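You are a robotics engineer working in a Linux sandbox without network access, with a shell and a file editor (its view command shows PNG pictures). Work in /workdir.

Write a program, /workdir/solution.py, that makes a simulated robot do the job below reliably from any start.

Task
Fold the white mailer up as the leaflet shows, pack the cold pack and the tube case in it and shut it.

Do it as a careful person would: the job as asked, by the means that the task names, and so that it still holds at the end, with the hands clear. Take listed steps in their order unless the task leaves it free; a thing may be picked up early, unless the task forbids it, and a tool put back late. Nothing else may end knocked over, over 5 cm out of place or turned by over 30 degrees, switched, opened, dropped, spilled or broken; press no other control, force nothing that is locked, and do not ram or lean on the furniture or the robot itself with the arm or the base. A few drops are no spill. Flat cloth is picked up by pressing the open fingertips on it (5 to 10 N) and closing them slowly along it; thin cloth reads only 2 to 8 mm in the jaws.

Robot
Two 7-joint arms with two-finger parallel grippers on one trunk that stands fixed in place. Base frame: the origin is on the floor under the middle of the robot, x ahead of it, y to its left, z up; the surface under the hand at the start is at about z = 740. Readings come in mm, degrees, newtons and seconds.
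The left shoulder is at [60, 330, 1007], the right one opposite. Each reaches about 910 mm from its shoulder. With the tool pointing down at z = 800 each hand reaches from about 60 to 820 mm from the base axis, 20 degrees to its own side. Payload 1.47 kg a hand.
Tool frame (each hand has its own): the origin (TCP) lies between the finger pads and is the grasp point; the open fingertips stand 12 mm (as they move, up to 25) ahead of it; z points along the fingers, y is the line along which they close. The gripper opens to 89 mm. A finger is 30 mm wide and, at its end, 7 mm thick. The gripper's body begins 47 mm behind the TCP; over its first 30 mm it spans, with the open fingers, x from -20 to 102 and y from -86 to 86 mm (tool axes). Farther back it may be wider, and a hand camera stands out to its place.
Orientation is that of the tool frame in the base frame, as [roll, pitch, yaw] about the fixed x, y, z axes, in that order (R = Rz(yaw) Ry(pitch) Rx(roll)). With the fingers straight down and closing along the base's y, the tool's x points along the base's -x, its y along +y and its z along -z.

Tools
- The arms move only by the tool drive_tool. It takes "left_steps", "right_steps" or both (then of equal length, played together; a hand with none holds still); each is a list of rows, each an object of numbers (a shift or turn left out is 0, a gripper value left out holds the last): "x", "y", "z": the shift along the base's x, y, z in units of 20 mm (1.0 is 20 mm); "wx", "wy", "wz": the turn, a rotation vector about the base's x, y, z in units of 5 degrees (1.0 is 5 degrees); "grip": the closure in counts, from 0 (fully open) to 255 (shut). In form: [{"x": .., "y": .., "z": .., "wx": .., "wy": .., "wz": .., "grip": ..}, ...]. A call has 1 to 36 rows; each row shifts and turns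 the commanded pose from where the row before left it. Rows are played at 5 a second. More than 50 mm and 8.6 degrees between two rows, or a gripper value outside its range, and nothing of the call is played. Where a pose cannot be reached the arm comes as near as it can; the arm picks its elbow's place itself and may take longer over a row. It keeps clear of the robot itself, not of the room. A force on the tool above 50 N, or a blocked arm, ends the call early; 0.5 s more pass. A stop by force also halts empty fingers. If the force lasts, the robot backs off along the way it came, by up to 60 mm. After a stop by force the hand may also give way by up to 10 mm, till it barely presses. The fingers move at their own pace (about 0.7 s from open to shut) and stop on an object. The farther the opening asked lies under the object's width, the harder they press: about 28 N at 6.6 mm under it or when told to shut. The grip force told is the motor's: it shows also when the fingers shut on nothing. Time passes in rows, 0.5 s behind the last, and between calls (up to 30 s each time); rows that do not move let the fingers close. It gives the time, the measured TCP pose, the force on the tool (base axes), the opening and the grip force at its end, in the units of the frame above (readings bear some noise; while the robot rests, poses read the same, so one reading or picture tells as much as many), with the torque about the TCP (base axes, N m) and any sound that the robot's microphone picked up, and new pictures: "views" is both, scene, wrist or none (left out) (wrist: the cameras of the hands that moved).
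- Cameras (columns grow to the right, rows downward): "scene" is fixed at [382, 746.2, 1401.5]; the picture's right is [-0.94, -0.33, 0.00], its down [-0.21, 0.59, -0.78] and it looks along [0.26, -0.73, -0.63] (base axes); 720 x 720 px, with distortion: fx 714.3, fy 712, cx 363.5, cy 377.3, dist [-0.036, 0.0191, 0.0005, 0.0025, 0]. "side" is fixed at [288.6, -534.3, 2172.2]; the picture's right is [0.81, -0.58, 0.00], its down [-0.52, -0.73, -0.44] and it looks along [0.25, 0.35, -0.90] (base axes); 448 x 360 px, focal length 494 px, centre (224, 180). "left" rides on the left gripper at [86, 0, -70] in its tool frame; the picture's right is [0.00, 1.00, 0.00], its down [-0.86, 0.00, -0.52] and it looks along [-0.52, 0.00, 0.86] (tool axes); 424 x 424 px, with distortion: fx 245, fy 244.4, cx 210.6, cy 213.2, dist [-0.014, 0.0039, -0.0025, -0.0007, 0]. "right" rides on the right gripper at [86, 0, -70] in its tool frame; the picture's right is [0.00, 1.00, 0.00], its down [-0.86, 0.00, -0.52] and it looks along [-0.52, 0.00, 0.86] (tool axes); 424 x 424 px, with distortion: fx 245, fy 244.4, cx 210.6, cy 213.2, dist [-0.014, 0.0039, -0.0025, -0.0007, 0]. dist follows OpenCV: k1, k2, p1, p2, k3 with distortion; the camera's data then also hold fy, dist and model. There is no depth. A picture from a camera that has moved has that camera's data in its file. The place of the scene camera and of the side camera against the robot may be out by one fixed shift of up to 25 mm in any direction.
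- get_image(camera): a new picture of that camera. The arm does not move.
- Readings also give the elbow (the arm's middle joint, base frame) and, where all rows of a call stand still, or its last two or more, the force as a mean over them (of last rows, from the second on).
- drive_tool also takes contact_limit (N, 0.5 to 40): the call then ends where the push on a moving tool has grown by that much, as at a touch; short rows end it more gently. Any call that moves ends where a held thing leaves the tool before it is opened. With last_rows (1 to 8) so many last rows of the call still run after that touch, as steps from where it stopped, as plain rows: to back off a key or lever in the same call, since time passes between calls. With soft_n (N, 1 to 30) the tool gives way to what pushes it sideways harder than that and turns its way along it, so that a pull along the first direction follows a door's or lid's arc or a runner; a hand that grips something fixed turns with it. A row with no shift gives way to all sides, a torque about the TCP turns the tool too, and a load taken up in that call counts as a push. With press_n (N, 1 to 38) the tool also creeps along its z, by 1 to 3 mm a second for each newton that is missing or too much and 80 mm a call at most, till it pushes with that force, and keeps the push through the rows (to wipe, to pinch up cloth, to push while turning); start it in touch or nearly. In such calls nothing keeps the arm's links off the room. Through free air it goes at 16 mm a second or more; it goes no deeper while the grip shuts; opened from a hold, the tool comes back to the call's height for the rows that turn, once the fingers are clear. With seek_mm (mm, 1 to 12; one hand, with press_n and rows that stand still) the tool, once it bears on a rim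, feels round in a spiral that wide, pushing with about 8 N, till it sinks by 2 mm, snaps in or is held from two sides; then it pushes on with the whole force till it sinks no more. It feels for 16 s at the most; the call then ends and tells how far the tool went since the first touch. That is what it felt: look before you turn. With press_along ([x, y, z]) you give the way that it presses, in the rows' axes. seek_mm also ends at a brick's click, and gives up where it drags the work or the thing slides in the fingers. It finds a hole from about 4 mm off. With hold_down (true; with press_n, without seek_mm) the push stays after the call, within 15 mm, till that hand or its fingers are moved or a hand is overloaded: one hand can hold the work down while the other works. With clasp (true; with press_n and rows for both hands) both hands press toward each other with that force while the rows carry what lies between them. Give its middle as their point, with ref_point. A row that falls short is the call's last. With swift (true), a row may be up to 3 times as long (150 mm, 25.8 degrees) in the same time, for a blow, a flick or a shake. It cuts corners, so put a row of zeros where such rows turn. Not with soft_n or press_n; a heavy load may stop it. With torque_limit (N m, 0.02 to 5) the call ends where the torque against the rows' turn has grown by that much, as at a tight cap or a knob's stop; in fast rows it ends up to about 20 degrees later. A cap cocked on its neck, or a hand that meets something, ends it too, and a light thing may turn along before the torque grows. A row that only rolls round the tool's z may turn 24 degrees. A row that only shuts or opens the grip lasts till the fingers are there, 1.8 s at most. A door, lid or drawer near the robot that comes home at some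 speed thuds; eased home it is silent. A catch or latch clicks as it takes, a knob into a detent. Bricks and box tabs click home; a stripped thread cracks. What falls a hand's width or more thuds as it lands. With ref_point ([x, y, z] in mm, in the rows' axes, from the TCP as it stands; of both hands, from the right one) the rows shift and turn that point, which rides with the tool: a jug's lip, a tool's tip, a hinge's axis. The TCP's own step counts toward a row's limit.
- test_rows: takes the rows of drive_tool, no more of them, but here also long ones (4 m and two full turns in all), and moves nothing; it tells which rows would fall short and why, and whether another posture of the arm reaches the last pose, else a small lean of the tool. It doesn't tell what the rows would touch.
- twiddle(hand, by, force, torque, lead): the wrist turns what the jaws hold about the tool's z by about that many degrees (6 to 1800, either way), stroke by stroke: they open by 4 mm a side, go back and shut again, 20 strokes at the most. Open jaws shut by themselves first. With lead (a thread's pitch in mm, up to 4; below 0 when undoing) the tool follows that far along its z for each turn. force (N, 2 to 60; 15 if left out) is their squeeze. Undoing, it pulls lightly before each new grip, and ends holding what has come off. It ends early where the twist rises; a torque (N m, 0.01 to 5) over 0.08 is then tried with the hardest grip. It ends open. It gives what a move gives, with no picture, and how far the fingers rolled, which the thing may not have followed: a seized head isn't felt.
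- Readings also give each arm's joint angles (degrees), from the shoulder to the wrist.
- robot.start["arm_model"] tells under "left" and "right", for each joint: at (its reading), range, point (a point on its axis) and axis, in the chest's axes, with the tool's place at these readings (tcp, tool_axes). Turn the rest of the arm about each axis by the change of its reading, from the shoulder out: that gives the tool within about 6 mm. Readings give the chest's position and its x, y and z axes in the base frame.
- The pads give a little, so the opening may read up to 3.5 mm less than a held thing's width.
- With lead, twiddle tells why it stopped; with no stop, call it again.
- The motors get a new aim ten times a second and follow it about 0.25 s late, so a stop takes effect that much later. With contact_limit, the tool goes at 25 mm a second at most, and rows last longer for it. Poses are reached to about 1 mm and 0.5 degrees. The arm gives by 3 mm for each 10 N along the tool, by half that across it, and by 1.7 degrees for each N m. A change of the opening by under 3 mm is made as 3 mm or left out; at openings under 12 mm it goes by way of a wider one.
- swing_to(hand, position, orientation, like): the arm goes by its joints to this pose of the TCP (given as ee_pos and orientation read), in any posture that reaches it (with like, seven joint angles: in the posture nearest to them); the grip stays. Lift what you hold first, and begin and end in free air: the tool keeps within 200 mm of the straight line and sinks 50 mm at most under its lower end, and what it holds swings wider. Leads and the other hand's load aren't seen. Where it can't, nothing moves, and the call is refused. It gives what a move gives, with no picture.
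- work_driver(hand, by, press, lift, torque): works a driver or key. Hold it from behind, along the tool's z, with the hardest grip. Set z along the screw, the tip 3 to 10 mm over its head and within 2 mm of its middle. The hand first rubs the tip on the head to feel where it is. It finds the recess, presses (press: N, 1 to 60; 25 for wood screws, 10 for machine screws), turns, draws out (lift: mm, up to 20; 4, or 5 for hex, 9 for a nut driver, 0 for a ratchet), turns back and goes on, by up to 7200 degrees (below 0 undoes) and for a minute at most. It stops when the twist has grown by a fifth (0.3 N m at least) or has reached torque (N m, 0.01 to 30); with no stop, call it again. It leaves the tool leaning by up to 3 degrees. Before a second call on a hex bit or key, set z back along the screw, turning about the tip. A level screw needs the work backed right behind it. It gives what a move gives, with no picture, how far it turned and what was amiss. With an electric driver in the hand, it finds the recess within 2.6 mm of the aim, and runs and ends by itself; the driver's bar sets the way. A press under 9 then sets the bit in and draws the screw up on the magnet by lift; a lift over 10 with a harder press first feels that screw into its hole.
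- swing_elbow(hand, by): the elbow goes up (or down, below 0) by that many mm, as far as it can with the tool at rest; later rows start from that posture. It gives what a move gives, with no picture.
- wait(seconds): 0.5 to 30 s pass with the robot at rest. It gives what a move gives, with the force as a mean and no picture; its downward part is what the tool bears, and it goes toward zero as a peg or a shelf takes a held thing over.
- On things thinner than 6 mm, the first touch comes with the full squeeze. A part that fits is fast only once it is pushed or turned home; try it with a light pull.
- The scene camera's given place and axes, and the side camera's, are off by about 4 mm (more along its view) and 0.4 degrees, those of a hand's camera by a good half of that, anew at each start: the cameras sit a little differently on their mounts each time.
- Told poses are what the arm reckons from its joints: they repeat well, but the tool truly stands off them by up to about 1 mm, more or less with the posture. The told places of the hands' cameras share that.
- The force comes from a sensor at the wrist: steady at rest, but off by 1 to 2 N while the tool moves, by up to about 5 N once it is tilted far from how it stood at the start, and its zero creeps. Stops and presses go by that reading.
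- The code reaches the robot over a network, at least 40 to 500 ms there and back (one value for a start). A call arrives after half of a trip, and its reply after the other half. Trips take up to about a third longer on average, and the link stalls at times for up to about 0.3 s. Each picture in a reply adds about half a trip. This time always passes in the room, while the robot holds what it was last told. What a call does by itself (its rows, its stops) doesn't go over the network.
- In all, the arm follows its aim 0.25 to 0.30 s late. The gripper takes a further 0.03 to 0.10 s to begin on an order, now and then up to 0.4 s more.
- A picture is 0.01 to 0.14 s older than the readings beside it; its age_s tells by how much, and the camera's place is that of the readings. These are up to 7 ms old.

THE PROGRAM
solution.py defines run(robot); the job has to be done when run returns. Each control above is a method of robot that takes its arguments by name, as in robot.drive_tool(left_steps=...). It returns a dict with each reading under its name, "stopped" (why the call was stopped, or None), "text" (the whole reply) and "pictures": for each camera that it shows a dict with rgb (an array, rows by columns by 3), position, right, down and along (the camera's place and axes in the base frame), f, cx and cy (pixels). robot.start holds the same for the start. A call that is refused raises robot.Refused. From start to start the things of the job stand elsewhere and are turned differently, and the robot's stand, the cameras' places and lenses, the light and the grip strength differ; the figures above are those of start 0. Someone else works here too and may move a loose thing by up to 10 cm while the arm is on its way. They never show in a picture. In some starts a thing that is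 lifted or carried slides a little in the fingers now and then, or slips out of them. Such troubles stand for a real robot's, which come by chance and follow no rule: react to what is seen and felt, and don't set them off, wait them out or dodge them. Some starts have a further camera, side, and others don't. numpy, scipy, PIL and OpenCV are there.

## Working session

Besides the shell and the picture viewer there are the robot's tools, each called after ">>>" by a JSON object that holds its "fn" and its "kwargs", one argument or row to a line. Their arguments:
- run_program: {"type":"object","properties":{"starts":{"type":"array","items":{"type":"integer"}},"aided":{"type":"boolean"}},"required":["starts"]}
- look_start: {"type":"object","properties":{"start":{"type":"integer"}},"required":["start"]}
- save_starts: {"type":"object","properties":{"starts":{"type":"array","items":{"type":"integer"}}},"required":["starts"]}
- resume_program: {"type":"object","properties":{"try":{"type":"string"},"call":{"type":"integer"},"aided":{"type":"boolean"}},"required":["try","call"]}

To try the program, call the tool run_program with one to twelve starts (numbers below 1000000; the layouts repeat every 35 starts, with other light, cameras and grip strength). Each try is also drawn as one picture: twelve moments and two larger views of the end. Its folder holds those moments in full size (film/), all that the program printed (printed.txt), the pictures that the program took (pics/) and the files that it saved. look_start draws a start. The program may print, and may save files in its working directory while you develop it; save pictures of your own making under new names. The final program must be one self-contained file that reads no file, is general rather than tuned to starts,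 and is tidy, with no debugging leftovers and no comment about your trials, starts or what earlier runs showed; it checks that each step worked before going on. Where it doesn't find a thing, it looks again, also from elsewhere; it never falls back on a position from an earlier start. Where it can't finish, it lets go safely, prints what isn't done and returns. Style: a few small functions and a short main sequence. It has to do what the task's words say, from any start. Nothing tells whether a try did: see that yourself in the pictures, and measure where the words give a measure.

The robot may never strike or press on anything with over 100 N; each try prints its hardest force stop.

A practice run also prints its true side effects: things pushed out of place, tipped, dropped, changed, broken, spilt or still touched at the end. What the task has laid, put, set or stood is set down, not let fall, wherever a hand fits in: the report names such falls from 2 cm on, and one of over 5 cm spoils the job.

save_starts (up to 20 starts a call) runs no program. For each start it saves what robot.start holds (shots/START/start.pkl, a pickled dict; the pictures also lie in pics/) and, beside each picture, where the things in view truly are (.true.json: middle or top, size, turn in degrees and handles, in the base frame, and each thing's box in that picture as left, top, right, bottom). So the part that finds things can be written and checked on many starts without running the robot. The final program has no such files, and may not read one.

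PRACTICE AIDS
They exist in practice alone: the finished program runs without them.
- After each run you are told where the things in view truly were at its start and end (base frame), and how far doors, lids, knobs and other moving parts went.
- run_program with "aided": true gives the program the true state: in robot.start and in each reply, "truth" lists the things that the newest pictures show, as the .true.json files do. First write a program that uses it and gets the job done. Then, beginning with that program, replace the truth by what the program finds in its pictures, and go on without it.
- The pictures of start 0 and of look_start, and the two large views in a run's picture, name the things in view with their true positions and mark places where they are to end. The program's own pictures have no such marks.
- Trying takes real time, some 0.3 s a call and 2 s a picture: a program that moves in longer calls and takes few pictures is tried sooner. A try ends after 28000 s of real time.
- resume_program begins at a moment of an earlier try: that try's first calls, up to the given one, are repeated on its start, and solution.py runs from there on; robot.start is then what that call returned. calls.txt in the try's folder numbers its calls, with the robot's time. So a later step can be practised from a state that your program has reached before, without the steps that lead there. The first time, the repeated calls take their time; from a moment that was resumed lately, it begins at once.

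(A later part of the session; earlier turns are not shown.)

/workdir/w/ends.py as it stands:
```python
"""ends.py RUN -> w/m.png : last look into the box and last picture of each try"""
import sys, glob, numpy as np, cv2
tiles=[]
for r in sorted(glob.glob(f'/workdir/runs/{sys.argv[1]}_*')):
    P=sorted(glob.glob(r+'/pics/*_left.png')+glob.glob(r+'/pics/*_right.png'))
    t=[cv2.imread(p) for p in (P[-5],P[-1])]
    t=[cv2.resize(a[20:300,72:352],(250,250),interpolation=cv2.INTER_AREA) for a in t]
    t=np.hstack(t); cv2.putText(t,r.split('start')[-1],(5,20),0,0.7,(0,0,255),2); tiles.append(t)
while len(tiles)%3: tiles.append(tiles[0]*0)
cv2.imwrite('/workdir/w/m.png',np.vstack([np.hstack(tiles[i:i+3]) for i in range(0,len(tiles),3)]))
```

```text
truly, parts that move: white mailer right front ear turns from 90 (shut) to 0 (open) degrees: -0 at the start, -5.2 to 159.1 on the way, 89.5 at the end; white mailer front wall turns from 90 (shut) to 0 (open) degrees: 0 at the start, 0 to 137.4 on the way, 89.2 at the end; white mailer right outer wall turns from 90 (shut) to 0 (open) degrees: -0 at the start, -0 to 90.4 on the way, 89.6 at the end; white mailer right wall top turns from 90 (shut) to 0 (open) degrees: 0 at the start, 0 to 98.6 on the way, 80.1 at the end; white mailer right inner wall turns from 90 (shut) to 0 (open) degrees: 0 at the start, 0 to 109.9 on the way, 99.1 at the end; white mailer left front ear turns from 90 (shut) to 0 (open) degrees: -0 at the start, -5.2 to 159.9 on the way, 89.5 at the end; white mailer right back ear turns from 90 (shut) to 0 (open) degrees: 0 at the start, -28.3 to 168 on the way, 89.5 at the end; white mailer left outer wall turns from 90 (shut) to 0 (open) degrees: -0 at the start, -0.4 to 90.4 on the way, 89.6 at the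 end
The mailer is folded, packed and shut.

start 120: the program ran to its end; ended at 758 s after 349 calls; force stops 0; side effects: none; picture: runs/080_start120/film.png
truly, at the start (base frame, mm): white mailer middle [551.0, 55.0, 741.0], turned -73.0 degrees; cold pack middle [526.0, 420.0, 748.0], turned 115.0 degrees; white mailer inside top [555.0, 56.0, 743.0], turned -73.0 degrees; tube case middle [595.0, -252.0, 751.0], turned -88.0 degrees; white mailer right front ear middle [504.0, -78.0, 741.0], turned to -0.0 degrees (shut 90.0, open 0.0); white mailer front wall middle [470.0, 30.0, 741.0], turned to 0.0 degrees (shut 90.0, open 0.0); white mailer right outer wall middle [587.0, -65.0, 741.0], turned to -0.0 degrees (shut 90.0, open 0.0); white mailer right wall top middle [597.0, -98.0, 741.0], turned to 0.0 degrees (shut 90.0, open 0.0); white mailer right inner wall middle [607.0, -131.0, 741.0], turned to 0.0 degrees (shut 90.0, open 0.0); white mailer left front ear middle [438.0, 139.0, 741.0], turned to -0.0 degrees (shut 90.0, open 0.0); white mailer left inner wall middle [495.0, 241.0, 741.0], turned to 0.0 degrees (shut 90.0, open 0.0); white mailer left wall top middle [505.0, 208.0, 741.0], turned to 0.0 degrees (shut 90.0, open 0.0); white mailer left outer wall middle [515.0, 174.0, 741.0], turned to -0.0 degrees (shut 90.0, open 0.0); white mailer right back ear middle [665.0, -30.0, 741.0], turned to 0.0 degrees (shut 90.0, open 0.0); white mailer back wall middle [633.0, 80.0, 741.0], turned to -0.0 degrees (shut 90.0, open 0.0); white mailer left back ear middle [599.0, 188.0, 741.0], turned to 0.0 degrees (shut 90.0, open 0.0)
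truly, at the end (base frame, mm): white mailer middle [473.0, 1.0, 741.0], turned 89.0 degrees; cold pack middle [479.0, 5.0, 751.0], turned 89.0 degrees; tube case middle [477.0, 1.0, 771.0], turned -91.0 degrees; white mailer left wall top middle [472.0, -89.0, 805.0], turned to 80.6 degrees (shut 90.0, open 0.0); white mailer right wall top middle [474.0, 91.0, 805.0], turned to 80.7 degrees (shut 90.0, open 0.0); white mailer left lid wing middle [471.0, -81.0, 779.0], turned to 89.1 degrees (shut 90.0, open 0.0); white mailer left back ear middle [442.0, -89.0, 771.0], turned to 89.5 degrees (shut 90.0, open 0.0); white mailer right back ear middle [445.0, 92.0, 771.0], turned to 89.5 degrees (shut 90.0, open 0.0); white mailer right lid wing middle [473.0, 81.0, 779.0], turned to 96.2 degrees (shut 90.0, open 0.0); white mailer left outer wall middle [471.0, -92.0, 773.0], turned to 89.6 degrees (shut 90.0, open 0.0); white mailer left inner wall middle [472.0, -85.0, 775.0], turned to 98.6 degrees (shut 90.0, open 0.0); white mailer right outer wall middle [474.0, 95.0, 773.0], turned to 89.6 degrees (shut 90.0, open 0.0); white mailer right inner wall middle [474.0, 88.0, 775.0], turned to 98.6 degrees (shut 90.0, open 0.0); white mailer left front ear middle [502.0, -89.0, 772.0], turned to 89.5 degrees (shut 90.0, open 0.0); white mailer lid middle [473.0, 1.0, 802.0], turned to 91.3 degrees (shut 90.0, open 0.0); white mailer back wall middle [419.0, 2.0, 773.0], turned to 91.2 degrees (shut 90.0, open 0.0)
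truly, parts that move: white mailer right front ear turns from 90 (shut) to 0 (open) degrees: -0 at the start, -7.3 to 161.7 on the way, 89.5 at the end; white mailer front wall turns from 90 (shut) to 0 (open) degrees: 0 at the start, 0 to 138.4 on the way, 89.2 at the end; white mailer right outer wall turns from 90 (shut) to 0 (open) degrees: -0 at the start, -0 to 90.4 on the way, 89.6 at the end; white mailer right wall top turns from 90 (shut) to 0 (open) degrees: 0 at the start, 0 to 99 on the way, 80.7 at the end; white mailer right inner wall turns from 90 (shut) to 0 (open) degrees: 0 at the start, 0 to 109.8 on the way, 98.6 at the end; white mailer left front ear turns from 90 (shut) to 0 (open) degrees: -0 at the start, -7.3 to 162.1 on the way, 89.5 at the end; white mailer left inner wall turns from 90 (shut) to 0 (open) degrees: 0 at the start, 0 to 108.2 on the way, 98.6 at the end; white mailer left wall top turns from 90 (shut) to 0 (open) degrees: 0 at the start, 0 to 99.3 on the way, 80.6 at the end
The mailer is folded, packed and shut.

start 121: the program ran to its end; ended at 792 s after 367 calls; force stops 0; side effects: none; picture: runs/080_start121/film.png
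truly, at the start (base frame, mm): white mailer middle [596.0, 59.0, 741.0], turned -57.0 degrees; cold pack middle [667.0, 372.0, 748.0], turned 65.0 degrees; white mailer inside top [599.0, 62.0, 743.0], turned -57.0 degrees; tube case middle [564.0, -368.0, 751.0], turned 56.0 degrees; white mailer left wall top middle [508.0, 193.0, 741.0], turned to 0.0 degrees (shut 90.0, open 0.0); white mailer left inner wall middle [489.0, 222.0, 741.0], turned to 0.0 degrees (shut 90.0, open 0.0); white mailer left outer wall middle [527.0, 164.0, 741.0], turned to -0.0 degrees (shut 90.0, open 0.0); white mailer left back ear middle [604.0, 201.0, 741.0], turned to 0.0 degrees (shut 90.0, open 0.0); white mailer left front ear middle [463.0, 108.0, 741.0], turned to -0.0 degrees (shut 90.0, open 0.0); white mailer left lid wing middle [680.0, 241.0, 741.0], turned to 0.0 degrees (shut 90.0, open 0.0); white mailer back wall middle [668.0, 107.0, 741.0], turned to -0.0 degrees (shut 90.0, open 0.0); white mailer front wall middle [525.0, 13.0, 741.0], turned to 0.0 degrees (shut 90.0, open 0.0); white mailer lid middle [738.0, 153.0, 741.0], turned to -0.0 degrees (shut 90.0, open 0.0); white mailer right back ear middle [729.0, 11.0, 741.0], turned to 0.0 degrees (shut 90.0, open 0.0); white mailer right outer wall middle [665.0, -45.0, 741.0], turned to -0.0 degrees (shut 90.0, open 0.0); white mailer tuck flap middle [805.0, 197.0, 741.0], turned to -0.0 degrees (shut 90.0, open 0.0)
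truly, at the end (base frame, mm): white mailer middle [529.0, -2.0, 741.0], turned 91.0 degrees; cold pack middle [535.0, 0.0, 751.0], turned 90.0 degrees; white mailer inside top [525.0, -2.0, 743.0], turned 91.0 degrees; tube case middle [531.0, 1.0, 771.0], turned 91.0 degrees; white mailer left wall top middle [530.0, -92.0, 805.0], turned to 80.8 degrees (shut 90.0, open 0.0); white mailer right wall top middle [528.0, 88.0, 805.0], turned to 80.6 degrees (shut 90.0, open 0.0); white mailer left lid wing middle [529.0, -84.0, 779.0], turned to 89.3 degrees (shut 90.0, open 0.0); white mailer left back ear middle [501.0, -93.0, 771.0], turned to 89.5 degrees (shut 90.0, open 0.0); white mailer right lid wing middle [527.0, 77.0, 779.0], turned to 95.9 degrees (shut 90.0, open 0.0); white mailer right back ear middle [498.0, 88.0, 771.0], turned to 89.5 degrees (shut 90.0, open 0.0); white mailer left outer wall middle [530.0, -96.0, 773.0], turned to 89.6 degrees (shut 90.0, open 0.0); white mailer left inner wall middle [530.0, -89.0, 775.0], turned to 98.4 degrees (shut 90.0, open 0.0); white mailer right outer wall middle [528.0, 91.0, 773.0], turned to 89.6 degrees (shut 90.0, open 0.0); white mailer right inner wall middle [528.0, 84.0, 775.0], turned to 98.7 degrees (shut 90.0, open 0.0); white mailer lid middle [529.0, -2.0, 802.0], turned to 91.3 degrees (shut 90.0, open 0.0); white mailer left front ear middle [561.0, -92.0, 772.0], turned to 89.5 degrees (shut 90.0, open 0.0)
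truly, parts that move: white mailer left wall top turns from 90 (shut) to 0 (open) degrees: 0 at the start, 0 to 99.3 on the way, 80.8 at the end; white mailer left inner wall turns from 90 (shut) to 0 (open) degrees: 0 at the start, 0 to 108.8 on the way, 98.4 at the end; white mailer left outer wall turns from 90 (shut) to 0 (open) degrees: -0 at the start, -0.3 to 90.4 on the way, 89.6 at the end; white mailer left back ear turns from 90 (shut) to 0 (open) degrees: 0 at the start, -23.4 to 166.6 on the way, 89.5 at the end; white mailer left front ear turns from 90 (shut) to 0 (open) degrees: -0 at the start, -6.4 to 162 on the way, 89.5 at the end; white mailer left lid wing turns from 90 (shut) to 0 (open) degrees: 0 at the start, -7.2 to 172 on the way, 89.3 at the end; white mailer back wall turns from 90 (shut) to 0 (open) degrees: -0 at the start, -0.1 to 144.8 on the way, 91.2 at the end; white mailer front wall turns from 90 (shut) to 0 (open) degrees: 0 at the start, 0 to 137.9 on the way, 89.2 at the end
pack: the tube case is not under the hand
The mailer is folded, packed and shut.

start 122: the program ran to its end; ended at 712 s after 326 calls; force stops 0; side effects: none; picture: runs/080_start122/film.png
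truly, at the start (base frame, mm): white mailer middle [589.0, 20.0, 741.0], turned -102.0 degrees; cold pack middle [727.0, 368.0, 748.0], turned 61.0 degrees; white mailer inside top [593.0, 19.0, 743.0], turned -102.0 degrees; tube case middle [561.0, -279.0, 751.0], turned 98.0 degrees; white mailer right inner wall middle [547.0, -169.0, 741.0], turned to 0.0 degrees (shut 90.0, open 0.0); white mailer right wall top middle [554.0, -136.0, 741.0], turned to 0.0 degrees (shut 90.0, open 0.0); white mailer right outer wall middle [562.0, -102.0, 741.0], turned to -0.0 degrees (shut 90.0, open 0.0); white mailer right front ear middle [482.0, -73.0, 741.0], turned to -0.0 degrees (shut 90.0, open 0.0); white mailer right back ear middle [646.0, -109.0, 741.0], turned to 0.0 degrees (shut 90.0, open 0.0); white mailer right lid wing middle [732.0, -119.0, 741.0], turned to 0.0 degrees (shut 90.0, open 0.0); white mailer front wall middle [506.0, 39.0, 741.0], turned to 0.0 degrees (shut 90.0, open 0.0); white mailer back wall middle [672.0, 2.0, 741.0], turned to -0.0 degrees (shut 90.0, open 0.0); white mailer lid middle [754.0, -16.0, 741.0], turned to -0.0 degrees (shut 90.0, open 0.0); white mailer left front ear middle [531.0, 149.0, 741.0], turned to -0.0 degrees (shut 90.0, open 0.0); white mailer tuck flap middle [833.0, -34.0, 741.0], turned to -0.0 degrees (shut 90.0, open 0.0); white mailer left outer wall middle [616.0, 142.0, 741.0], turned to -0.0 degrees (shut 90.0, open 0.0)
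truly, at the end (base frame, mm): white mailer middle [527.0, -1.0, 741.0], turned 89.0 degrees; cold pack middle [531.0, 3.0, 751.0], turned 89.0 degrees; white mailer inside top [523.0, -1.0, 743.0], turned 89.0 degrees; tube case middle [531.0, -1.0, 771.0], turned 89.0 degrees; white mailer left wall top middle [526.0, -91.0, 805.0], turned to 80.5 degrees (shut 90.0, open 0.0); white mailer right wall top middle [528.0, 89.0, 805.0], turned to 80.4 degrees (shut 90.0, open 0.0); white mailer right lid wing middle [527.0, 81.0, 779.0], turned to 89.1 degrees (shut 90.0, open 0.0); white mailer left lid wing middle [525.0, -81.0, 779.0], turned to 96.0 degrees (shut 90.0, open 0.0); white mailer right back ear middle [499.0, 89.0, 771.0], turned to 89.5 degrees (shut 90.0, open 0.0); white mailer left back ear middle [496.0, -91.0, 771.0], turned to 89.5 degrees (shut 90.0, open 0.0); white mailer left outer wall middle [526.0, -95.0, 773.0], turned to 89.6 degrees (shut 90.0, open 0.0); white mailer left inner wall middle [526.0, -88.0, 775.0], turned to 98.7 degrees (shut 90.0, open 0.0); white mailer right outer wall middle [528.0, 92.0, 773.0], turned to 89.6 degrees (shut 90.0, open 0.0); white mailer right inner wall middle [528.0, 85.0, 775.0], turned to 98.8 degrees (shut 90.0, open 0.0); white mailer left front ear middle [557.0, -92.0, 772.0], turned to 89.5 degrees (shut 90.0, open 0.0); white mailer lid middle [527.0, -1.0, 802.0], turned to 91.3 degrees (shut 90.0, open 0.0)
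truly, parts that move: white mailer right inner wall turns from 90 (shut) to 0 (open) degrees: 0 at the start, 0 to 108 on the way, 98.8 at the end; white mailer right wall top turns from 90 (shut) to 0 (open) degrees: 0 at the start, 0 to 98.4 on the way, 80.4 at the end; white mailer right outer wall turns from 90 (shut) to 0 (open) degrees: -0 at the start, -0.3 to 90.4 on the way, 89.6 at the end; white mailer right front ear turns from 90 (shut) to 0 (open) degrees: -0 at the start, -6.2 to 160.6 on the way, 89.5 at the end; white mailer right back ear turns from 90 (shut) to 0 (open) degrees: 0 at the start, -25.6 to 168 on the way, 89.5 at the end; white mailer right lid wing turns from 90 (shut) to 0 (open) degrees: 0 at the start, -8.5 to 172 on the way, 89.1 at the end; white mailer front wall turns from 90 (shut) to 0 (open) degrees: 0 at the start, 0 to 137.8 on the way, 89.2 at the end; white mailer back wall turns from 90 (shut) to 0 (open) degrees: -0 at the start, -0.1 to 145.5 on the way, 91.2 at the end
The mailer is folded, packed and shut.

start 123: the program ran to its end; ended at 866 s after 351 calls; force stops 0; side effects: none; picture: runs/080_start123/film.png
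truly, at the start (base frame, mm): white mailer middle [506.0, -105.0, 741.0], turned -45.0 degrees; cold pack middle [507.0, 259.0, 748.0], turned -35.0 degrees; white mailer inside top [509.0, -102.0, 743.0], turned -45.0 degrees; tube case middle [465.0, -377.0, 751.0], turned -128.0 degrees; white mailer right front ear middle [527.0, -244.0, 741.0], turned to -0.0 degrees (shut 90.0, open 0.0); white mailer right inner wall middle [644.0, -241.0, 741.0], turned to 0.0 degrees (shut 90.0, open 0.0); white mailer right wall top middle [619.0, -217.0, 741.0], turned to 0.0 degrees (shut 90.0, open 0.0); white mailer right outer wall middle [595.0, -193.0, 741.0], turned to -0.0 degrees (shut 90.0, open 0.0); white mailer left back ear middle [484.0, 35.0, 741.0], turned to 0.0 degrees (shut 90.0, open 0.0); white mailer left lid wing middle [551.0, 90.0, 741.0], turned to 0.0 degrees (shut 90.0, open 0.0); white mailer left inner wall middle [368.0, 32.0, 741.0], turned to 0.0 degrees (shut 90.0, open 0.0); white mailer left wall top middle [392.0, 8.0, 741.0], turned to 0.0 degrees (shut 90.0, open 0.0); white mailer left outer wall middle [417.0, -17.0, 741.0], turned to -0.0 degrees (shut 90.0, open 0.0); white mailer front wall middle [446.0, -165.0, 741.0], turned to 0.0 degrees (shut 90.0, open 0.0); white mailer right back ear middle [646.0, -125.0, 741.0], turned to 0.0 degrees (shut 90.0, open 0.0); white mailer lid middle [625.0, 16.0, 741.0], turned to -0.0 degrees (shut 90.0, open 0.0)
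truly, at the end (base frame, mm): white mailer middle [466.0, -1.0, 741.0], turned 90.0 degrees; cold pack middle [472.0, 3.0, 751.0], turned 90.0 degrees; white mailer inside top [462.0, -1.0, 743.0], turned 90.0 degrees; tube case middle [469.0, 1.0, 771.0], turned -89.0 degrees; white mailer right wall top middle [466.0, 89.0, 805.0], turned to 80.9 degrees (shut 90.0, open 0.0); white mailer left wall top middle [466.0, -91.0, 805.0], turned to 80.6 degrees (shut 90.0, open 0.0); white mailer right lid wing middle [464.0, 78.0, 779.0], turned to 96.5 degrees (shut 90.0, open 0.0); white mailer right back ear middle [436.0, 89.0, 771.0], turned to 89.5 degrees (shut 90.0, open 0.0); white mailer left lid wing middle [465.0, -83.0, 779.0], turned to 90.5 degrees (shut 90.0, open 0.0); white mailer left back ear middle [437.0, -91.0, 771.0], turned to 89.5 degrees (shut 90.0, open 0.0); white mailer right outer wall middle [465.0, 93.0, 773.0], turned to 89.6 degrees (shut 90.0, open 0.0); white mailer right inner wall middle [466.0, 85.0, 775.0], turned to 98.4 degrees (shut 90.0, open 0.0); white mailer left outer wall middle [466.0, -94.0, 773.0], turned to 89.6 degrees (shut 90.0, open 0.0); white mailer left inner wall middle [466.0, -87.0, 775.0], turned to 98.7 degrees (shut 90.0, open 0.0); white mailer right front ear middle [496.0, 89.0, 772.0], turned to 89.5 degrees (shut 90.0, open 0.0); white mailer lid middle [466.0, -1.0, 802.0], turned to 91.3 degrees (shut 90.0, open 0.0)
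truly, parts that move: white mailer right front ear turns from 90 (shut) to 0 (open) degrees: -0 at the start, -5.7 to 161 on the way, 89.5 at the end; white mailer right inner wall turns from 90 (shut) to 0 (open) degrees: 0 at the start, 0 to 108.7 on the way, 98.4 at the end; white mailer right wall top turns from 90 (shut) to 0 (open) degrees: 0 at the start, 0 to 99.1 on the way, 80.9 at the end; white mailer right outer wall turns from 90 (shut) to 0 (open) degrees: -0 at the start, -0 to 90.4 on the way, 89.6 at the end; white mailer left back ear turns from 90 (shut) to 0 (open) degrees: 0 at the start, -31.6 to 168 on the way, 89.5 at the end; white mailer left lid wing turns from 90 (shut) to 0 (open) degrees: 0 at the start, -8.5 to 172 on the way, 90.5 at the end; white mailer left inner wall turns from 90 (shut) to 0 (open) degrees: 0 at the start, 0 to 108.4 on the way, 98.7 at the end; white mailer left wall top turns from 90 (shut) to 0 (open) degrees: 0 at the start, -0.1 to 99 on the way, 80.6 at the end
The mailer is folded, packed and shut.

start 124: the program ran to its end; ended at 728 s after 344 calls; force stops 0; side effects: none; picture: runs/080_start124/film.png
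truly, at the start (base frame, mm): white mailer middle [504.0, 98.0, 741.0], turned -50.0 degrees; cold pack middle [362.0, 359.0, 748.0], turned -74.0 degrees; white mailer inside top [507.0, 100.0, 743.0], turned -50.0 degrees; tube case middle [615.0, -329.0, 751.0], turned -96.0 degrees; white mailer left back ear middle [495.0, 239.0, 741.0], turned to 0.0 degrees (shut 90.0, open 0.0); white mailer left outer wall middle [424.0, 193.0, 741.0], turned to -0.0 degrees (shut 90.0, open 0.0); white mailer left wall top middle [401.0, 220.0, 741.0], turned to 0.0 degrees (shut 90.0, open 0.0); white mailer left inner wall middle [379.0, 247.0, 741.0], turned to 0.0 degrees (shut 90.0, open 0.0); white mailer left lid wing middle [566.0, 287.0, 741.0], turned to 0.0 degrees (shut 90.0, open 0.0); white mailer back wall middle [569.0, 152.0, 741.0], turned to -0.0 degrees (shut 90.0, open 0.0); white mailer left front ear middle [366.0, 131.0, 741.0], turned to -0.0 degrees (shut 90.0, open 0.0); white mailer lid middle [634.0, 206.0, 741.0], turned to -0.0 degrees (shut 90.0, open 0.0); white mailer right front ear middle [512.0, -44.0, 741.0], turned to -0.0 degrees (shut 90.0, open 0.0); white mailer front wall middle [438.0, 43.0, 741.0], turned to 0.0 degrees (shut 90.0, open 0.0); white mailer tuck flap middle [695.0, 257.0, 741.0], turned to -0.0 degrees (shut 90.0, open 0.0); white mailer right back ear middle [641.0, 64.0, 741.0], turned to 0.0 degrees (shut 90.0, open 0.0)
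truly, at the end (base frame, mm): white mailer middle [467.0, -1.0, 741.0], turned 90.0 degrees; cold pack middle [471.0, -3.0, 751.0], turned -89.0 degrees; white mailer inside top [463.0, -1.0, 743.0], turned 90.0 degrees; tube case middle [470.0, 1.0, 771.0], turned -89.0 degrees; white mailer right wall top middle [467.0, 89.0, 805.0], turned to 80.9 degrees (shut 90.0, open 0.0); white mailer left wall top middle [468.0, -92.0, 805.0], turned to 80.1 degrees (shut 90.0, open 0.0); white mailer left lid wing middle [467.0, -84.0, 779.0], turned to 89.1 degrees (shut 90.0, open 0.0); white mailer right lid wing middle [466.0, 78.0, 779.0], turned to 96.1 degrees (shut 90.0, open 0.0); white mailer left back ear middle [438.0, -92.0, 771.0], turned to 89.5 degrees (shut 90.0, open 0.0); white mailer right back ear middle [437.0, 89.0, 771.0], turned to 89.5 degrees (shut 90.0, open 0.0); white mailer right outer wall middle [467.0, 92.0, 773.0], turned to 89.6 degrees (shut 90.0, open 0.0); white mailer left outer wall middle [468.0, -95.0, 773.0], turned to 89.6 degrees (shut 90.0, open 0.0); white mailer right inner wall middle [467.0, 85.0, 775.0], turned to 98.3 degrees (shut 90.0, open 0.0); white mailer left inner wall middle [468.0, -88.0, 775.0], turned to 99.2 degrees (shut 90.0, open 0.0); white mailer lid middle [467.0, -1.0, 802.0], turned to 91.3 degrees (shut 90.0, open 0.0); white mailer left front ear middle [499.0, -91.0, 772.0], turned to 89.5 degrees (shut 90.0, open 0.0)
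truly, parts that move: white mailer left back ear turns from 90 (shut) to 0 (open) degrees: 0 at the start, -28.3 to 166.9 on the way, 89.5 at the end; white mailer left outer wall turns from 90 (shut) to 0 (open) degrees: -0 at the start, -0 to 90.4 on the way, 89.6 at the end; white mailer left wall top turns from 90 (shut) to 0 (open) degrees: 0 at the start, 0 to 99.4 on the way, 80.1 at the end; white mailer left inner wall turns from 90 (shut) to 0 (open) degrees: 0 at the start, 0 to 110 on the way, 99.2 at the end; white mailer left lid wing turns from 90 (shut) to 0 (open) degrees: 0 at the start, -8.5 to 172 on the way, 89.1 at the end; white mailer back wall turns from 90 (shut) to 0 (open) degrees: -0 at the start, -0.1 to 147.1 on the way, 91.2 at the end; white mailer left front ear turns from 90 (shut) to 0 (open) degrees: -0 at the start, -6.5 to 159.3 on the way, 89.5 at the end; white mailer lid turns from 90 (shut) to 0 (open) degrees: -0 at the start, -33.8 to 91.3 on the way, 91.3 at the end
The mailer is folded, packed and shut.

start 125: the program ran to its end; ended at 832 s after 323 calls; force stops 0; side effects: none; picture: runs/080_start125/film.png
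truly, at the start (base frame, mm): white mailer middle [555.0, -69.0, 741.0], turned -6.0 degrees; cold pack middle [691.0, 354.0, 748.0], turned 69.0 degrees; white mailer inside top [555.0, -65.0, 743.0], turned -6.0 degrees; tube case middle [467.0, -400.0, 751.0], turned 37.0 degrees; white mailer left lid wing middle [468.0, 111.0, 741.0], turned to 0.0 degrees (shut 90.0, open 0.0); white mailer left back ear middle [451.0, 26.0, 741.0], turned to 0.0 degrees (shut 90.0, open 0.0); white mailer lid middle [573.0, 99.0, 741.0], turned to -0.0 degrees (shut 90.0, open 0.0); white mailer tuck flap middle [581.0, 179.0, 741.0], turned to -0.0 degrees (shut 90.0, open 0.0); white mailer back wall middle [564.0, 16.0, 741.0], turned to -0.0 degrees (shut 90.0, open 0.0); white mailer left front ear middle [433.0, -141.0, 741.0], turned to -0.0 degrees (shut 90.0, open 0.0); white mailer left outer wall middle [431.0, -56.0, 741.0], turned to -0.0 degrees (shut 90.0, open 0.0); white mailer left wall top middle [396.0, -52.0, 741.0], turned to -0.0 degrees (shut 90.0, open 0.0); white mailer left inner wall middle [362.0, -49.0, 741.0], turned to -0.0 degrees (shut 90.0, open 0.0); white mailer front wall middle [546.0, -154.0, 741.0], turned to 0.0 degrees (shut 90.0, open 0.0); white mailer right lid wing middle [677.0, 88.0, 741.0], turned to 0.0 degrees (shut 90.0, open 0.0); white mailer right back ear middle [677.0, 2.0, 741.0], turned to 0.0 degrees (shut 90.0, open 0.0)
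truly, at the end (base frame, mm): white mailer middle [470.0, -3.0, 741.0], turned 91.0 degrees; white mailer inside top [466.0, -3.0, 743.0], turned 91.0 degrees; tube case middle [472.0, -5.0, 771.0], turned -88.0 degrees; white mailer left wall top middle [471.0, -93.0, 805.0], turned to 81.0 degrees (shut 90.0, open 0.0); white mailer right wall top middle [468.0, 87.0, 805.0], turned to 80.5 degrees (shut 90.0, open 0.0); white mailer left lid wing middle [470.0, -85.0, 779.0], turned to 90.8 degrees (shut 90.0, open 0.0); white mailer left back ear middle [442.0, -94.0, 771.0], turned to 89.5 degrees (shut 90.0, open 0.0); white mailer right lid wing middle [467.0, 76.0, 779.0], turned to 96.9 degrees (shut 90.0, open 0.0); white mailer right back ear middle [439.0, 86.0, 771.0], turned to 89.5 degrees (shut 90.0, open 0.0); white mailer left outer wall middle [471.0, -97.0, 773.0], turned to 89.6 degrees (shut 90.0, open 0.0); white mailer left inner wall middle [471.0, -90.0, 775.0], turned to 98.3 degrees (shut 90.0, open 0.0); white mailer right outer wall middle [468.0, 90.0, 773.0], turned to 89.6 degrees (shut 90.0, open 0.0); white mailer right inner wall middle [468.0, 83.0, 775.0], turned to 98.8 degrees (shut 90.0, open 0.0); white mailer lid middle [469.0, -3.0, 802.0], turned to 91.3 degrees (shut 90.0, open 0.0); white mailer left front ear middle [502.0, -93.0, 772.0], turned to 89.5 degrees (shut 90.0, open 0.0); white mailer right front ear middle [499.0, 87.0, 772.0], turned to 89.5 degrees (shut 90.0, open 0.0)
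truly, parts that move: white mailer left lid wing turns from 90 (shut) to 0 (open) degrees: 0 at the start, -7.8 to 172 on the way, 90.8 at the end; white mailer left back ear turns from 90 (shut) to 0 (open) degrees: 0 at the start, -27.8 to 165.5 on the way, 89.5 at the end; white mailer lid turns from 90 (shut) to 0 (open) degrees: -0 at the start, -34.3 to 91.3 on the way, 91.3 at the end; white mailer tuck flap turns from 90 (shut) to 0 (open) degrees: -0 at the start, -0 to 120.6 on the way, 88.3 at the end; white mailer back wall turns from 90 (shut) to 0 (open) degrees: -0 at the start, -0.1 to 146.4 on the way, 91.2 at the end; white mailer left front ear turns from 90 (shut) to 0 (open) degrees: -0 at the start, -5.4 to 161.8 on the way, 89.5 at the end; white mailer left outer wall turns from 90 (shut) to 0 (open) degrees: -0 at the start, -0.5 to 90.4 on the way, 89.6 at the end; white mailer left wall top turns from 90 (shut) to 0 (open) degrees: -0 at the start, -0 to 99.1 on the way, 81 at the end
The mailer is folded, packed and shut.

start 126: the program ran to its end; ended at 969 s after 422 calls; force stops 0; side effects: none; picture: runs/080_start126/film.png
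truly, at the start (base frame, mm): white mailer middle [659.0, -95.0, 741.0], turned 123.0 degrees; cold pack middle [669.0, 359.0, 748.0], turned 60.0 degrees; white mailer inside top [656.0, -97.0, 743.0], turned 123.0 degrees; tube case middle [573.0, -491.0, 751.0], turned 174.0 degrees; white mailer left lid wing middle [573.0, -275.0, 741.0], turned to 0.0 degrees (shut 90.0, open 0.0); white mailer right inner wall middle [554.0, 68.0, 741.0], turned to 0.0 degrees (shut 90.0, open 0.0); white mailer right wall top middle [572.0, 40.0, 741.0], turned to 0.0 degrees (shut 90.0, open 0.0); white mailer lid middle [516.0, -187.0, 741.0], turned to -0.0 degrees (shut 90.0, open 0.0); white mailer left back ear middle [650.0, -236.0, 741.0], turned to 0.0 degrees (shut 90.0, open 0.0); white mailer tuck flap middle [449.0, -230.0, 741.0], turned to -0.0 degrees (shut 90.0, open 0.0); white mailer right outer wall middle [591.0, 10.0, 741.0], turned to -0.0 degrees (shut 90.0, open 0.0); white mailer back wall middle [587.0, -141.0, 741.0], turned to -0.0 degrees (shut 90.0, open 0.0); white mailer right back ear middle [527.0, -45.0, 741.0], turned to 0.0 degrees (shut 90.0, open 0.0); white mailer right front ear middle [668.0, 46.0, 741.0], turned to -0.0 degrees (shut 90.0, open 0.0); white mailer left outer wall middle [727.0, -200.0, 741.0], turned to -0.0 degrees (shut 90.0, open 0.0); white mailer right lid wing middle [459.0, -98.0, 741.0], turned to 0.0 degrees (shut 90.0, open 0.0)
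truly, at the end (base frame, mm): white mailer middle [473.0, -1.0, 741.0], turned 89.0 degrees; cold pack middle [478.0, 4.0, 751.0], turned 89.0 degrees; white mailer inside top [469.0, -1.0, 743.0], turned 89.0 degrees; tube case middle [475.0, -1.0, 771.0], turned 89.0 degrees; white mailer left wall top middle [472.0, -91.0, 805.0], turned to 80.0 degrees (shut 90.0, open 0.0); white mailer right wall top middle [474.0, 90.0, 805.0], turned to 80.4 degrees (shut 90.0, open 0.0); white mailer left lid wing middle [471.0, -80.0, 779.0], turned to 96.6 degrees (shut 90.0, open 0.0); white mailer left back ear middle [443.0, -90.0, 771.0], turned to 89.5 degrees (shut 90.0, open 0.0); white mailer right lid wing middle [473.0, 81.0, 779.0], turned to 90.2 degrees (shut 90.0, open 0.0); white mailer right back ear middle [445.0, 90.0, 771.0], turned to 89.5 degrees (shut 90.0, open 0.0); white mailer left outer wall middle [472.0, -94.0, 773.0], turned to 89.6 degrees (shut 90.0, open 0.0); white mailer left inner wall middle [472.0, -87.0, 775.0], turned to 99.2 degrees (shut 90.0, open 0.0); white mailer right outer wall middle [474.0, 93.0, 773.0], turned to 89.6 degrees (shut 90.0, open 0.0); white mailer right inner wall middle [474.0, 86.0, 775.0], turned to 98.9 degrees (shut 90.0, open 0.0); white mailer lid middle [473.0, -1.0, 802.0], turned to 91.3 degrees (shut 90.0, open 0.0); white mailer left front ear middle [503.0, -91.0, 772.0], turned to 89.5 degrees (shut 90.0, open 0.0)
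truly, parts that move: white mailer left lid wing turns from 90 (shut) to 0 (open) degrees: 0 at the start, 0 to 172 on the way, 96.6 at the end; white mailer right inner wall turns from 90 (shut) to 0 (open) degrees: 0 at the start, 0 to 107.6 on the way, 98.9 at the end; white mailer right wall top turns from 90 (shut) to 0 (open) degrees: 0 at the start, 0 to 99.1 on the way, 80.4 at the end; white mailer lid turns from 90 (shut) to 0 (open) degrees: -0 at the start, -33.5 to 91.3 on the way, 91.3 at the end; white mailer left back ear turns from 90 (shut) to 0 (open) degrees: 0 at the start, -27.5 to 168.1 on the way, 89.5 at the end; white mailer tuck flap turns from 90 (shut) to 0 (open) degrees: -0 at the start, -0 to 120.7 on the way, 88.3 at the end; white mailer right outer wall turns from 90 (shut) to 0 (open) degrees: -0 at the start, -0.4 to 90.4 on the way, 89.6 at the end; white mailer back wall turns from 90 (shut) to 0 (open) degrees: -0 at the start, -0.1 to 146.3 on the way, 91.2 at the end
pack: the cold pack is not under the hand
pack: stopped in row 6 (right hand): the held thing left the tool; the commanded pose is now the measured one
pack: stopped in row 7 (right hand): the held thing left the tool; the commanded pose is now the measured one
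The mailer is folded, packed and shut.

start 127: the program ran to its end; ended at 956 s after 375 calls; force stops 0; side effects: none; picture: runs/080_start127/film.png
truly, at the start (base frame, mm): white mailer middle [523.0, 208.0, 741.0], turned 130.0 degrees; cold pack middle [442.0, 457.0, 748.0], turned 105.0 degrees; white mailer inside top [520.0, 205.0, 743.0], turned 130.0 degrees; tube case middle [444.0, -192.0, 751.0], turned 165.0 degrees; white mailer left lid wing middle [460.0, 18.0, 741.0], turned to 0.0 degrees (shut 90.0, open 0.0); white mailer left back ear middle [531.0, 67.0, 741.0], turned to 0.0 degrees (shut 90.0, open 0.0); white mailer tuck flap middle [331.0, 48.0, 741.0], turned to -0.0 degrees (shut 90.0, open 0.0); white mailer lid middle [393.0, 99.0, 741.0], turned to -0.0 degrees (shut 90.0, open 0.0); white mailer back wall middle [457.0, 153.0, 741.0], turned to -0.0 degrees (shut 90.0, open 0.0); white mailer right inner wall middle [398.0, 357.0, 741.0], turned to 0.0 degrees (shut 90.0, open 0.0); white mailer left wall top middle [625.0, 85.0, 741.0], turned to 0.0 degrees (shut 90.0, open 0.0); white mailer right wall top middle [420.0, 330.0, 741.0], turned to 0.0 degrees (shut 90.0, open 0.0); white mailer left outer wall middle [603.0, 112.0, 741.0], turned to -0.0 degrees (shut 90.0, open 0.0); white mailer left inner wall middle [647.0, 59.0, 741.0], turned to 0.0 degrees (shut 90.0, open 0.0); white mailer right outer wall middle [442.0, 304.0, 741.0], turned to -0.0 degrees (shut 90.0, open 0.0); white mailer right back ear middle [385.0, 241.0, 741.0], turned to 0.0 degrees (shut 90.0, open 0.0)
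truly, at the end (base frame, mm): white mailer middle [468.0, -4.0, 741.0], turned 88.0 degrees; cold pack middle [471.0, 2.0, 751.0], turned 88.0 degrees; white mailer inside top [464.0, -4.0, 743.0], turned 88.0 degrees; tube case middle [471.0, -4.0, 771.0], turned 87.0 degrees; white mailer left wall top middle [465.0, -94.0, 805.0], turned to 80.1 degrees (shut 90.0, open 0.0); white mailer right wall top middle [471.0, 86.0, 805.0], turned to 80.0 degrees (shut 90.0, open 0.0); white mailer left lid wing middle [464.0, -83.0, 779.0], turned to 97.0 degrees (shut 90.0, open 0.0); white mailer left back ear middle [435.0, -93.0, 771.0], turned to 89.5 degrees (shut 90.0, open 0.0); white mailer right lid wing middle [469.0, 78.0, 779.0], turned to 90.3 degrees (shut 90.0, open 0.0); white mailer right back ear middle [441.0, 87.0, 771.0], turned to 89.5 degrees (shut 90.0, open 0.0); white mailer left outer wall middle [464.0, -97.0, 773.0], turned to 89.6 degrees (shut 90.0, open 0.0); white mailer left inner wall middle [465.0, -90.0, 775.0], turned to 99.2 degrees (shut 90.0, open 0.0); white mailer right outer wall middle [471.0, 90.0, 773.0], turned to 89.6 degrees (shut 90.0, open 0.0); white mailer right inner wall middle [471.0, 82.0, 775.0], turned to 99.3 degrees (shut 90.0, open 0.0); white mailer left front ear middle [495.0, -95.0, 772.0], turned to 89.5 degrees (shut 90.0, open 0.0); white mailer lid middle [467.0, -4.0, 802.0], turned to 91.3 degrees (shut 90.0, open 0.0)
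truly, parts that move: white mailer left lid wing turns from 90 (shut) to 0 (open) degrees: 0 at the start, 0 to 172 on the way, 97 at the end; white mailer left back ear turns from 90 (shut) to 0 (open) degrees: 0 at the start, -27.9 to 169.6 on the way, 89.5 at the end; white mailer tuck flap turns from 90 (shut) to 0 (open) degrees: -0 at the start, -0 to 119.8 on the way, 88.3 at the end; white mailer lid turns from 90 (shut) to 0 (open) degrees: -0 at the start, -35.2 to 91.3 on the way, 91.3 at the end; white mailer back wall turns from 90 (shut) to 0 (open) degrees: -0 at the start, -0.1 to 146.8 on the way, 91.2 at the end; white mailer right inner wall turns from 90 (shut) to 0 (open) degrees: 0 at the start, 0 to 110.4 on the way, 99.3 at the end; white mailer left wall top turns from 90 (shut) to 0 (open) degrees: 0 at the start, 0 to 98.9 on the way, 80.1 at the end; white mailer right wall top turns from 90 (shut) to 0 (open) degrees: 0 at the start, 0 to 99.2 on the way, 80 at the end
The mailer is folded, packed and shut.

start 128: the program ran to its end; ended at 727 s after 363 calls; force stops 0; side effects: none; picture: runs/080_start128/film.png
truly, at the start (base frame, mm): white mailer middle [529.0, -8.0, 741.0], turned 134.0 degrees; cold pack middle [667.0, 194.0, 748.0], turned -101.0 degrees; white mailer inside top [526.0, -11.0, 743.0], turned 134.0 degrees; tube case middle [565.0, -421.0, 751.0], turned 110.0 degrees; white mailer right wall top middle [418.0, 107.0, 741.0], turned to 0.0 degrees (shut 90.0, open 0.0); white mailer right inner wall middle [395.0, 132.0, 741.0], turned to 0.0 degrees (shut 90.0, open 0.0); white mailer right outer wall middle [442.0, 82.0, 741.0], turned to -0.0 degrees (shut 90.0, open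 0.0); white mailer right front ear middle [511.0, 132.0, 741.0], turned to -0.0 degrees (shut 90.0, open 0.0); white mailer left lid wing middle [479.0, -202.0, 741.0], turned to 0.0 degrees (shut 90.0, open 0.0); white mailer right back ear middle [390.0, 15.0, 741.0], turned to 0.0 degrees (shut 90.0, open 0.0); white mailer left back ear middle [547.0, -149.0, 741.0], turned to 0.0 degrees (shut 90.0, open 0.0); white mailer front wall middle [590.0, 51.0, 741.0], turned to -0.0 degrees (shut 90.0, open 0.0); white mailer left inner wall middle [663.0, -148.0, 741.0], turned to 0.0 degrees (shut 90.0, open 0.0); white mailer left wall top middle [640.0, -124.0, 741.0], turned to 0.0 degrees (shut 90.0, open 0.0); white mailer left outer wall middle [616.0, -99.0, 741.0], turned to -0.0 degrees (shut 90.0, open 0.0); white mailer back wall middle [467.0, -68.0, 741.0], turned to -0.0 degrees (shut 90.0, open 0.0)
truly, at the end (base frame, mm): white mailer middle [475.0, -1.0, 741.0], turned 89.0 degrees; cold pack middle [479.0, -3.0, 751.0], turned -91.0 degrees; white mailer inside top [471.0, -1.0, 743.0], turned 89.0 degrees; tube case middle [479.0, 0.0, 771.0], turned 89.0 degrees; white mailer right wall top middle [477.0, 89.0, 805.0], turned to 80.6 degrees (shut 90.0, open 0.0); white mailer left wall top middle [474.0, -91.0, 805.0], turned to 80.7 degrees (shut 90.0, open 0.0); white mailer right lid wing middle [476.0, 82.0, 779.0], turned to 89.1 degrees (shut 90.0, open 0.0); white mailer right back ear middle [447.0, 90.0, 771.0], turned to 89.5 degrees (shut 90.0, open 0.0); white mailer left lid wing middle [473.0, -80.0, 779.0], turned to 96.1 degrees (shut 90.0, open 0.0); white mailer left back ear middle [445.0, -91.0, 771.0], turned to 89.5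 degrees (shut 90.0, open 0.0); white mailer right outer wall middle [477.0, 93.0, 773.0], turned to 89.6 degrees (shut 90.0, open 0.0); white mailer right inner wall middle [477.0, 86.0, 775.0], turned to 98.6 degrees (shut 90.0, open 0.0); white mailer left outer wall middle [474.0, -94.0, 773.0], turned to 89.6 degrees (shut 90.0, open 0.0); white mailer left inner wall middle [474.0, -87.0, 775.0], turned to 98.6 degrees (shut 90.0, open 0.0); white mailer lid middle [475.0, -1.0, 802.0], turned to 91.3 degrees (shut 90.0, open 0.0); white mailer right front ear middle [507.0, 89.0, 772.0], turned to 89.5 degrees (shut 90.0, open 0.0)
truly, parts that move: white mailer right wall top turns from 90 (shut) to 0 (open) degrees: 0 at the start, 0 to 99.4 on the way, 80.6 at the end; white mailer right inner wall turns from 90 (shut) to 0 (open) degrees: 0 at the start, 0 to 108.9 on the way, 98.6 at the end; white mailer right outer wall turns from 90 (shut) to 0 (open) degrees: -0 at the start, -0.5 to 90.4 on the way, 89.6 at the end; white mailer right front ear turns from 90 (shut) to 0 (open) degrees: -0 at the start, -7.7 to 160.9 on the way, 89.5 at the end; white mailer left lid wing turns from 90 (shut) to 0 (open) degrees: 0 at the start, 0 to 172 on the way, 96.1 at the end; white mailer right back ear turns from 90 (shut) to 0 (open) degrees: 0 at the start, -24.3 to 164.3 on the way, 89.5 at the end; white mailer left back ear turns from 90 (shut) to 0 (open) degrees: 0 at the start, -24.3 to 168.5 on the way, 89.5 at the end; white mailer front wall turns from 90 (shut) to 0 (open) degrees: -0 at the start, -0 to 138.6 on the way, 89.2 at the end
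pack: the cold pack is not under the hand
The mailer is folded, packed and shut.
```

```bash
cd /workdir; cp w/sol.py w/sol_v7.py; python3 w/ends.py 080
```

```text
(no output)
```

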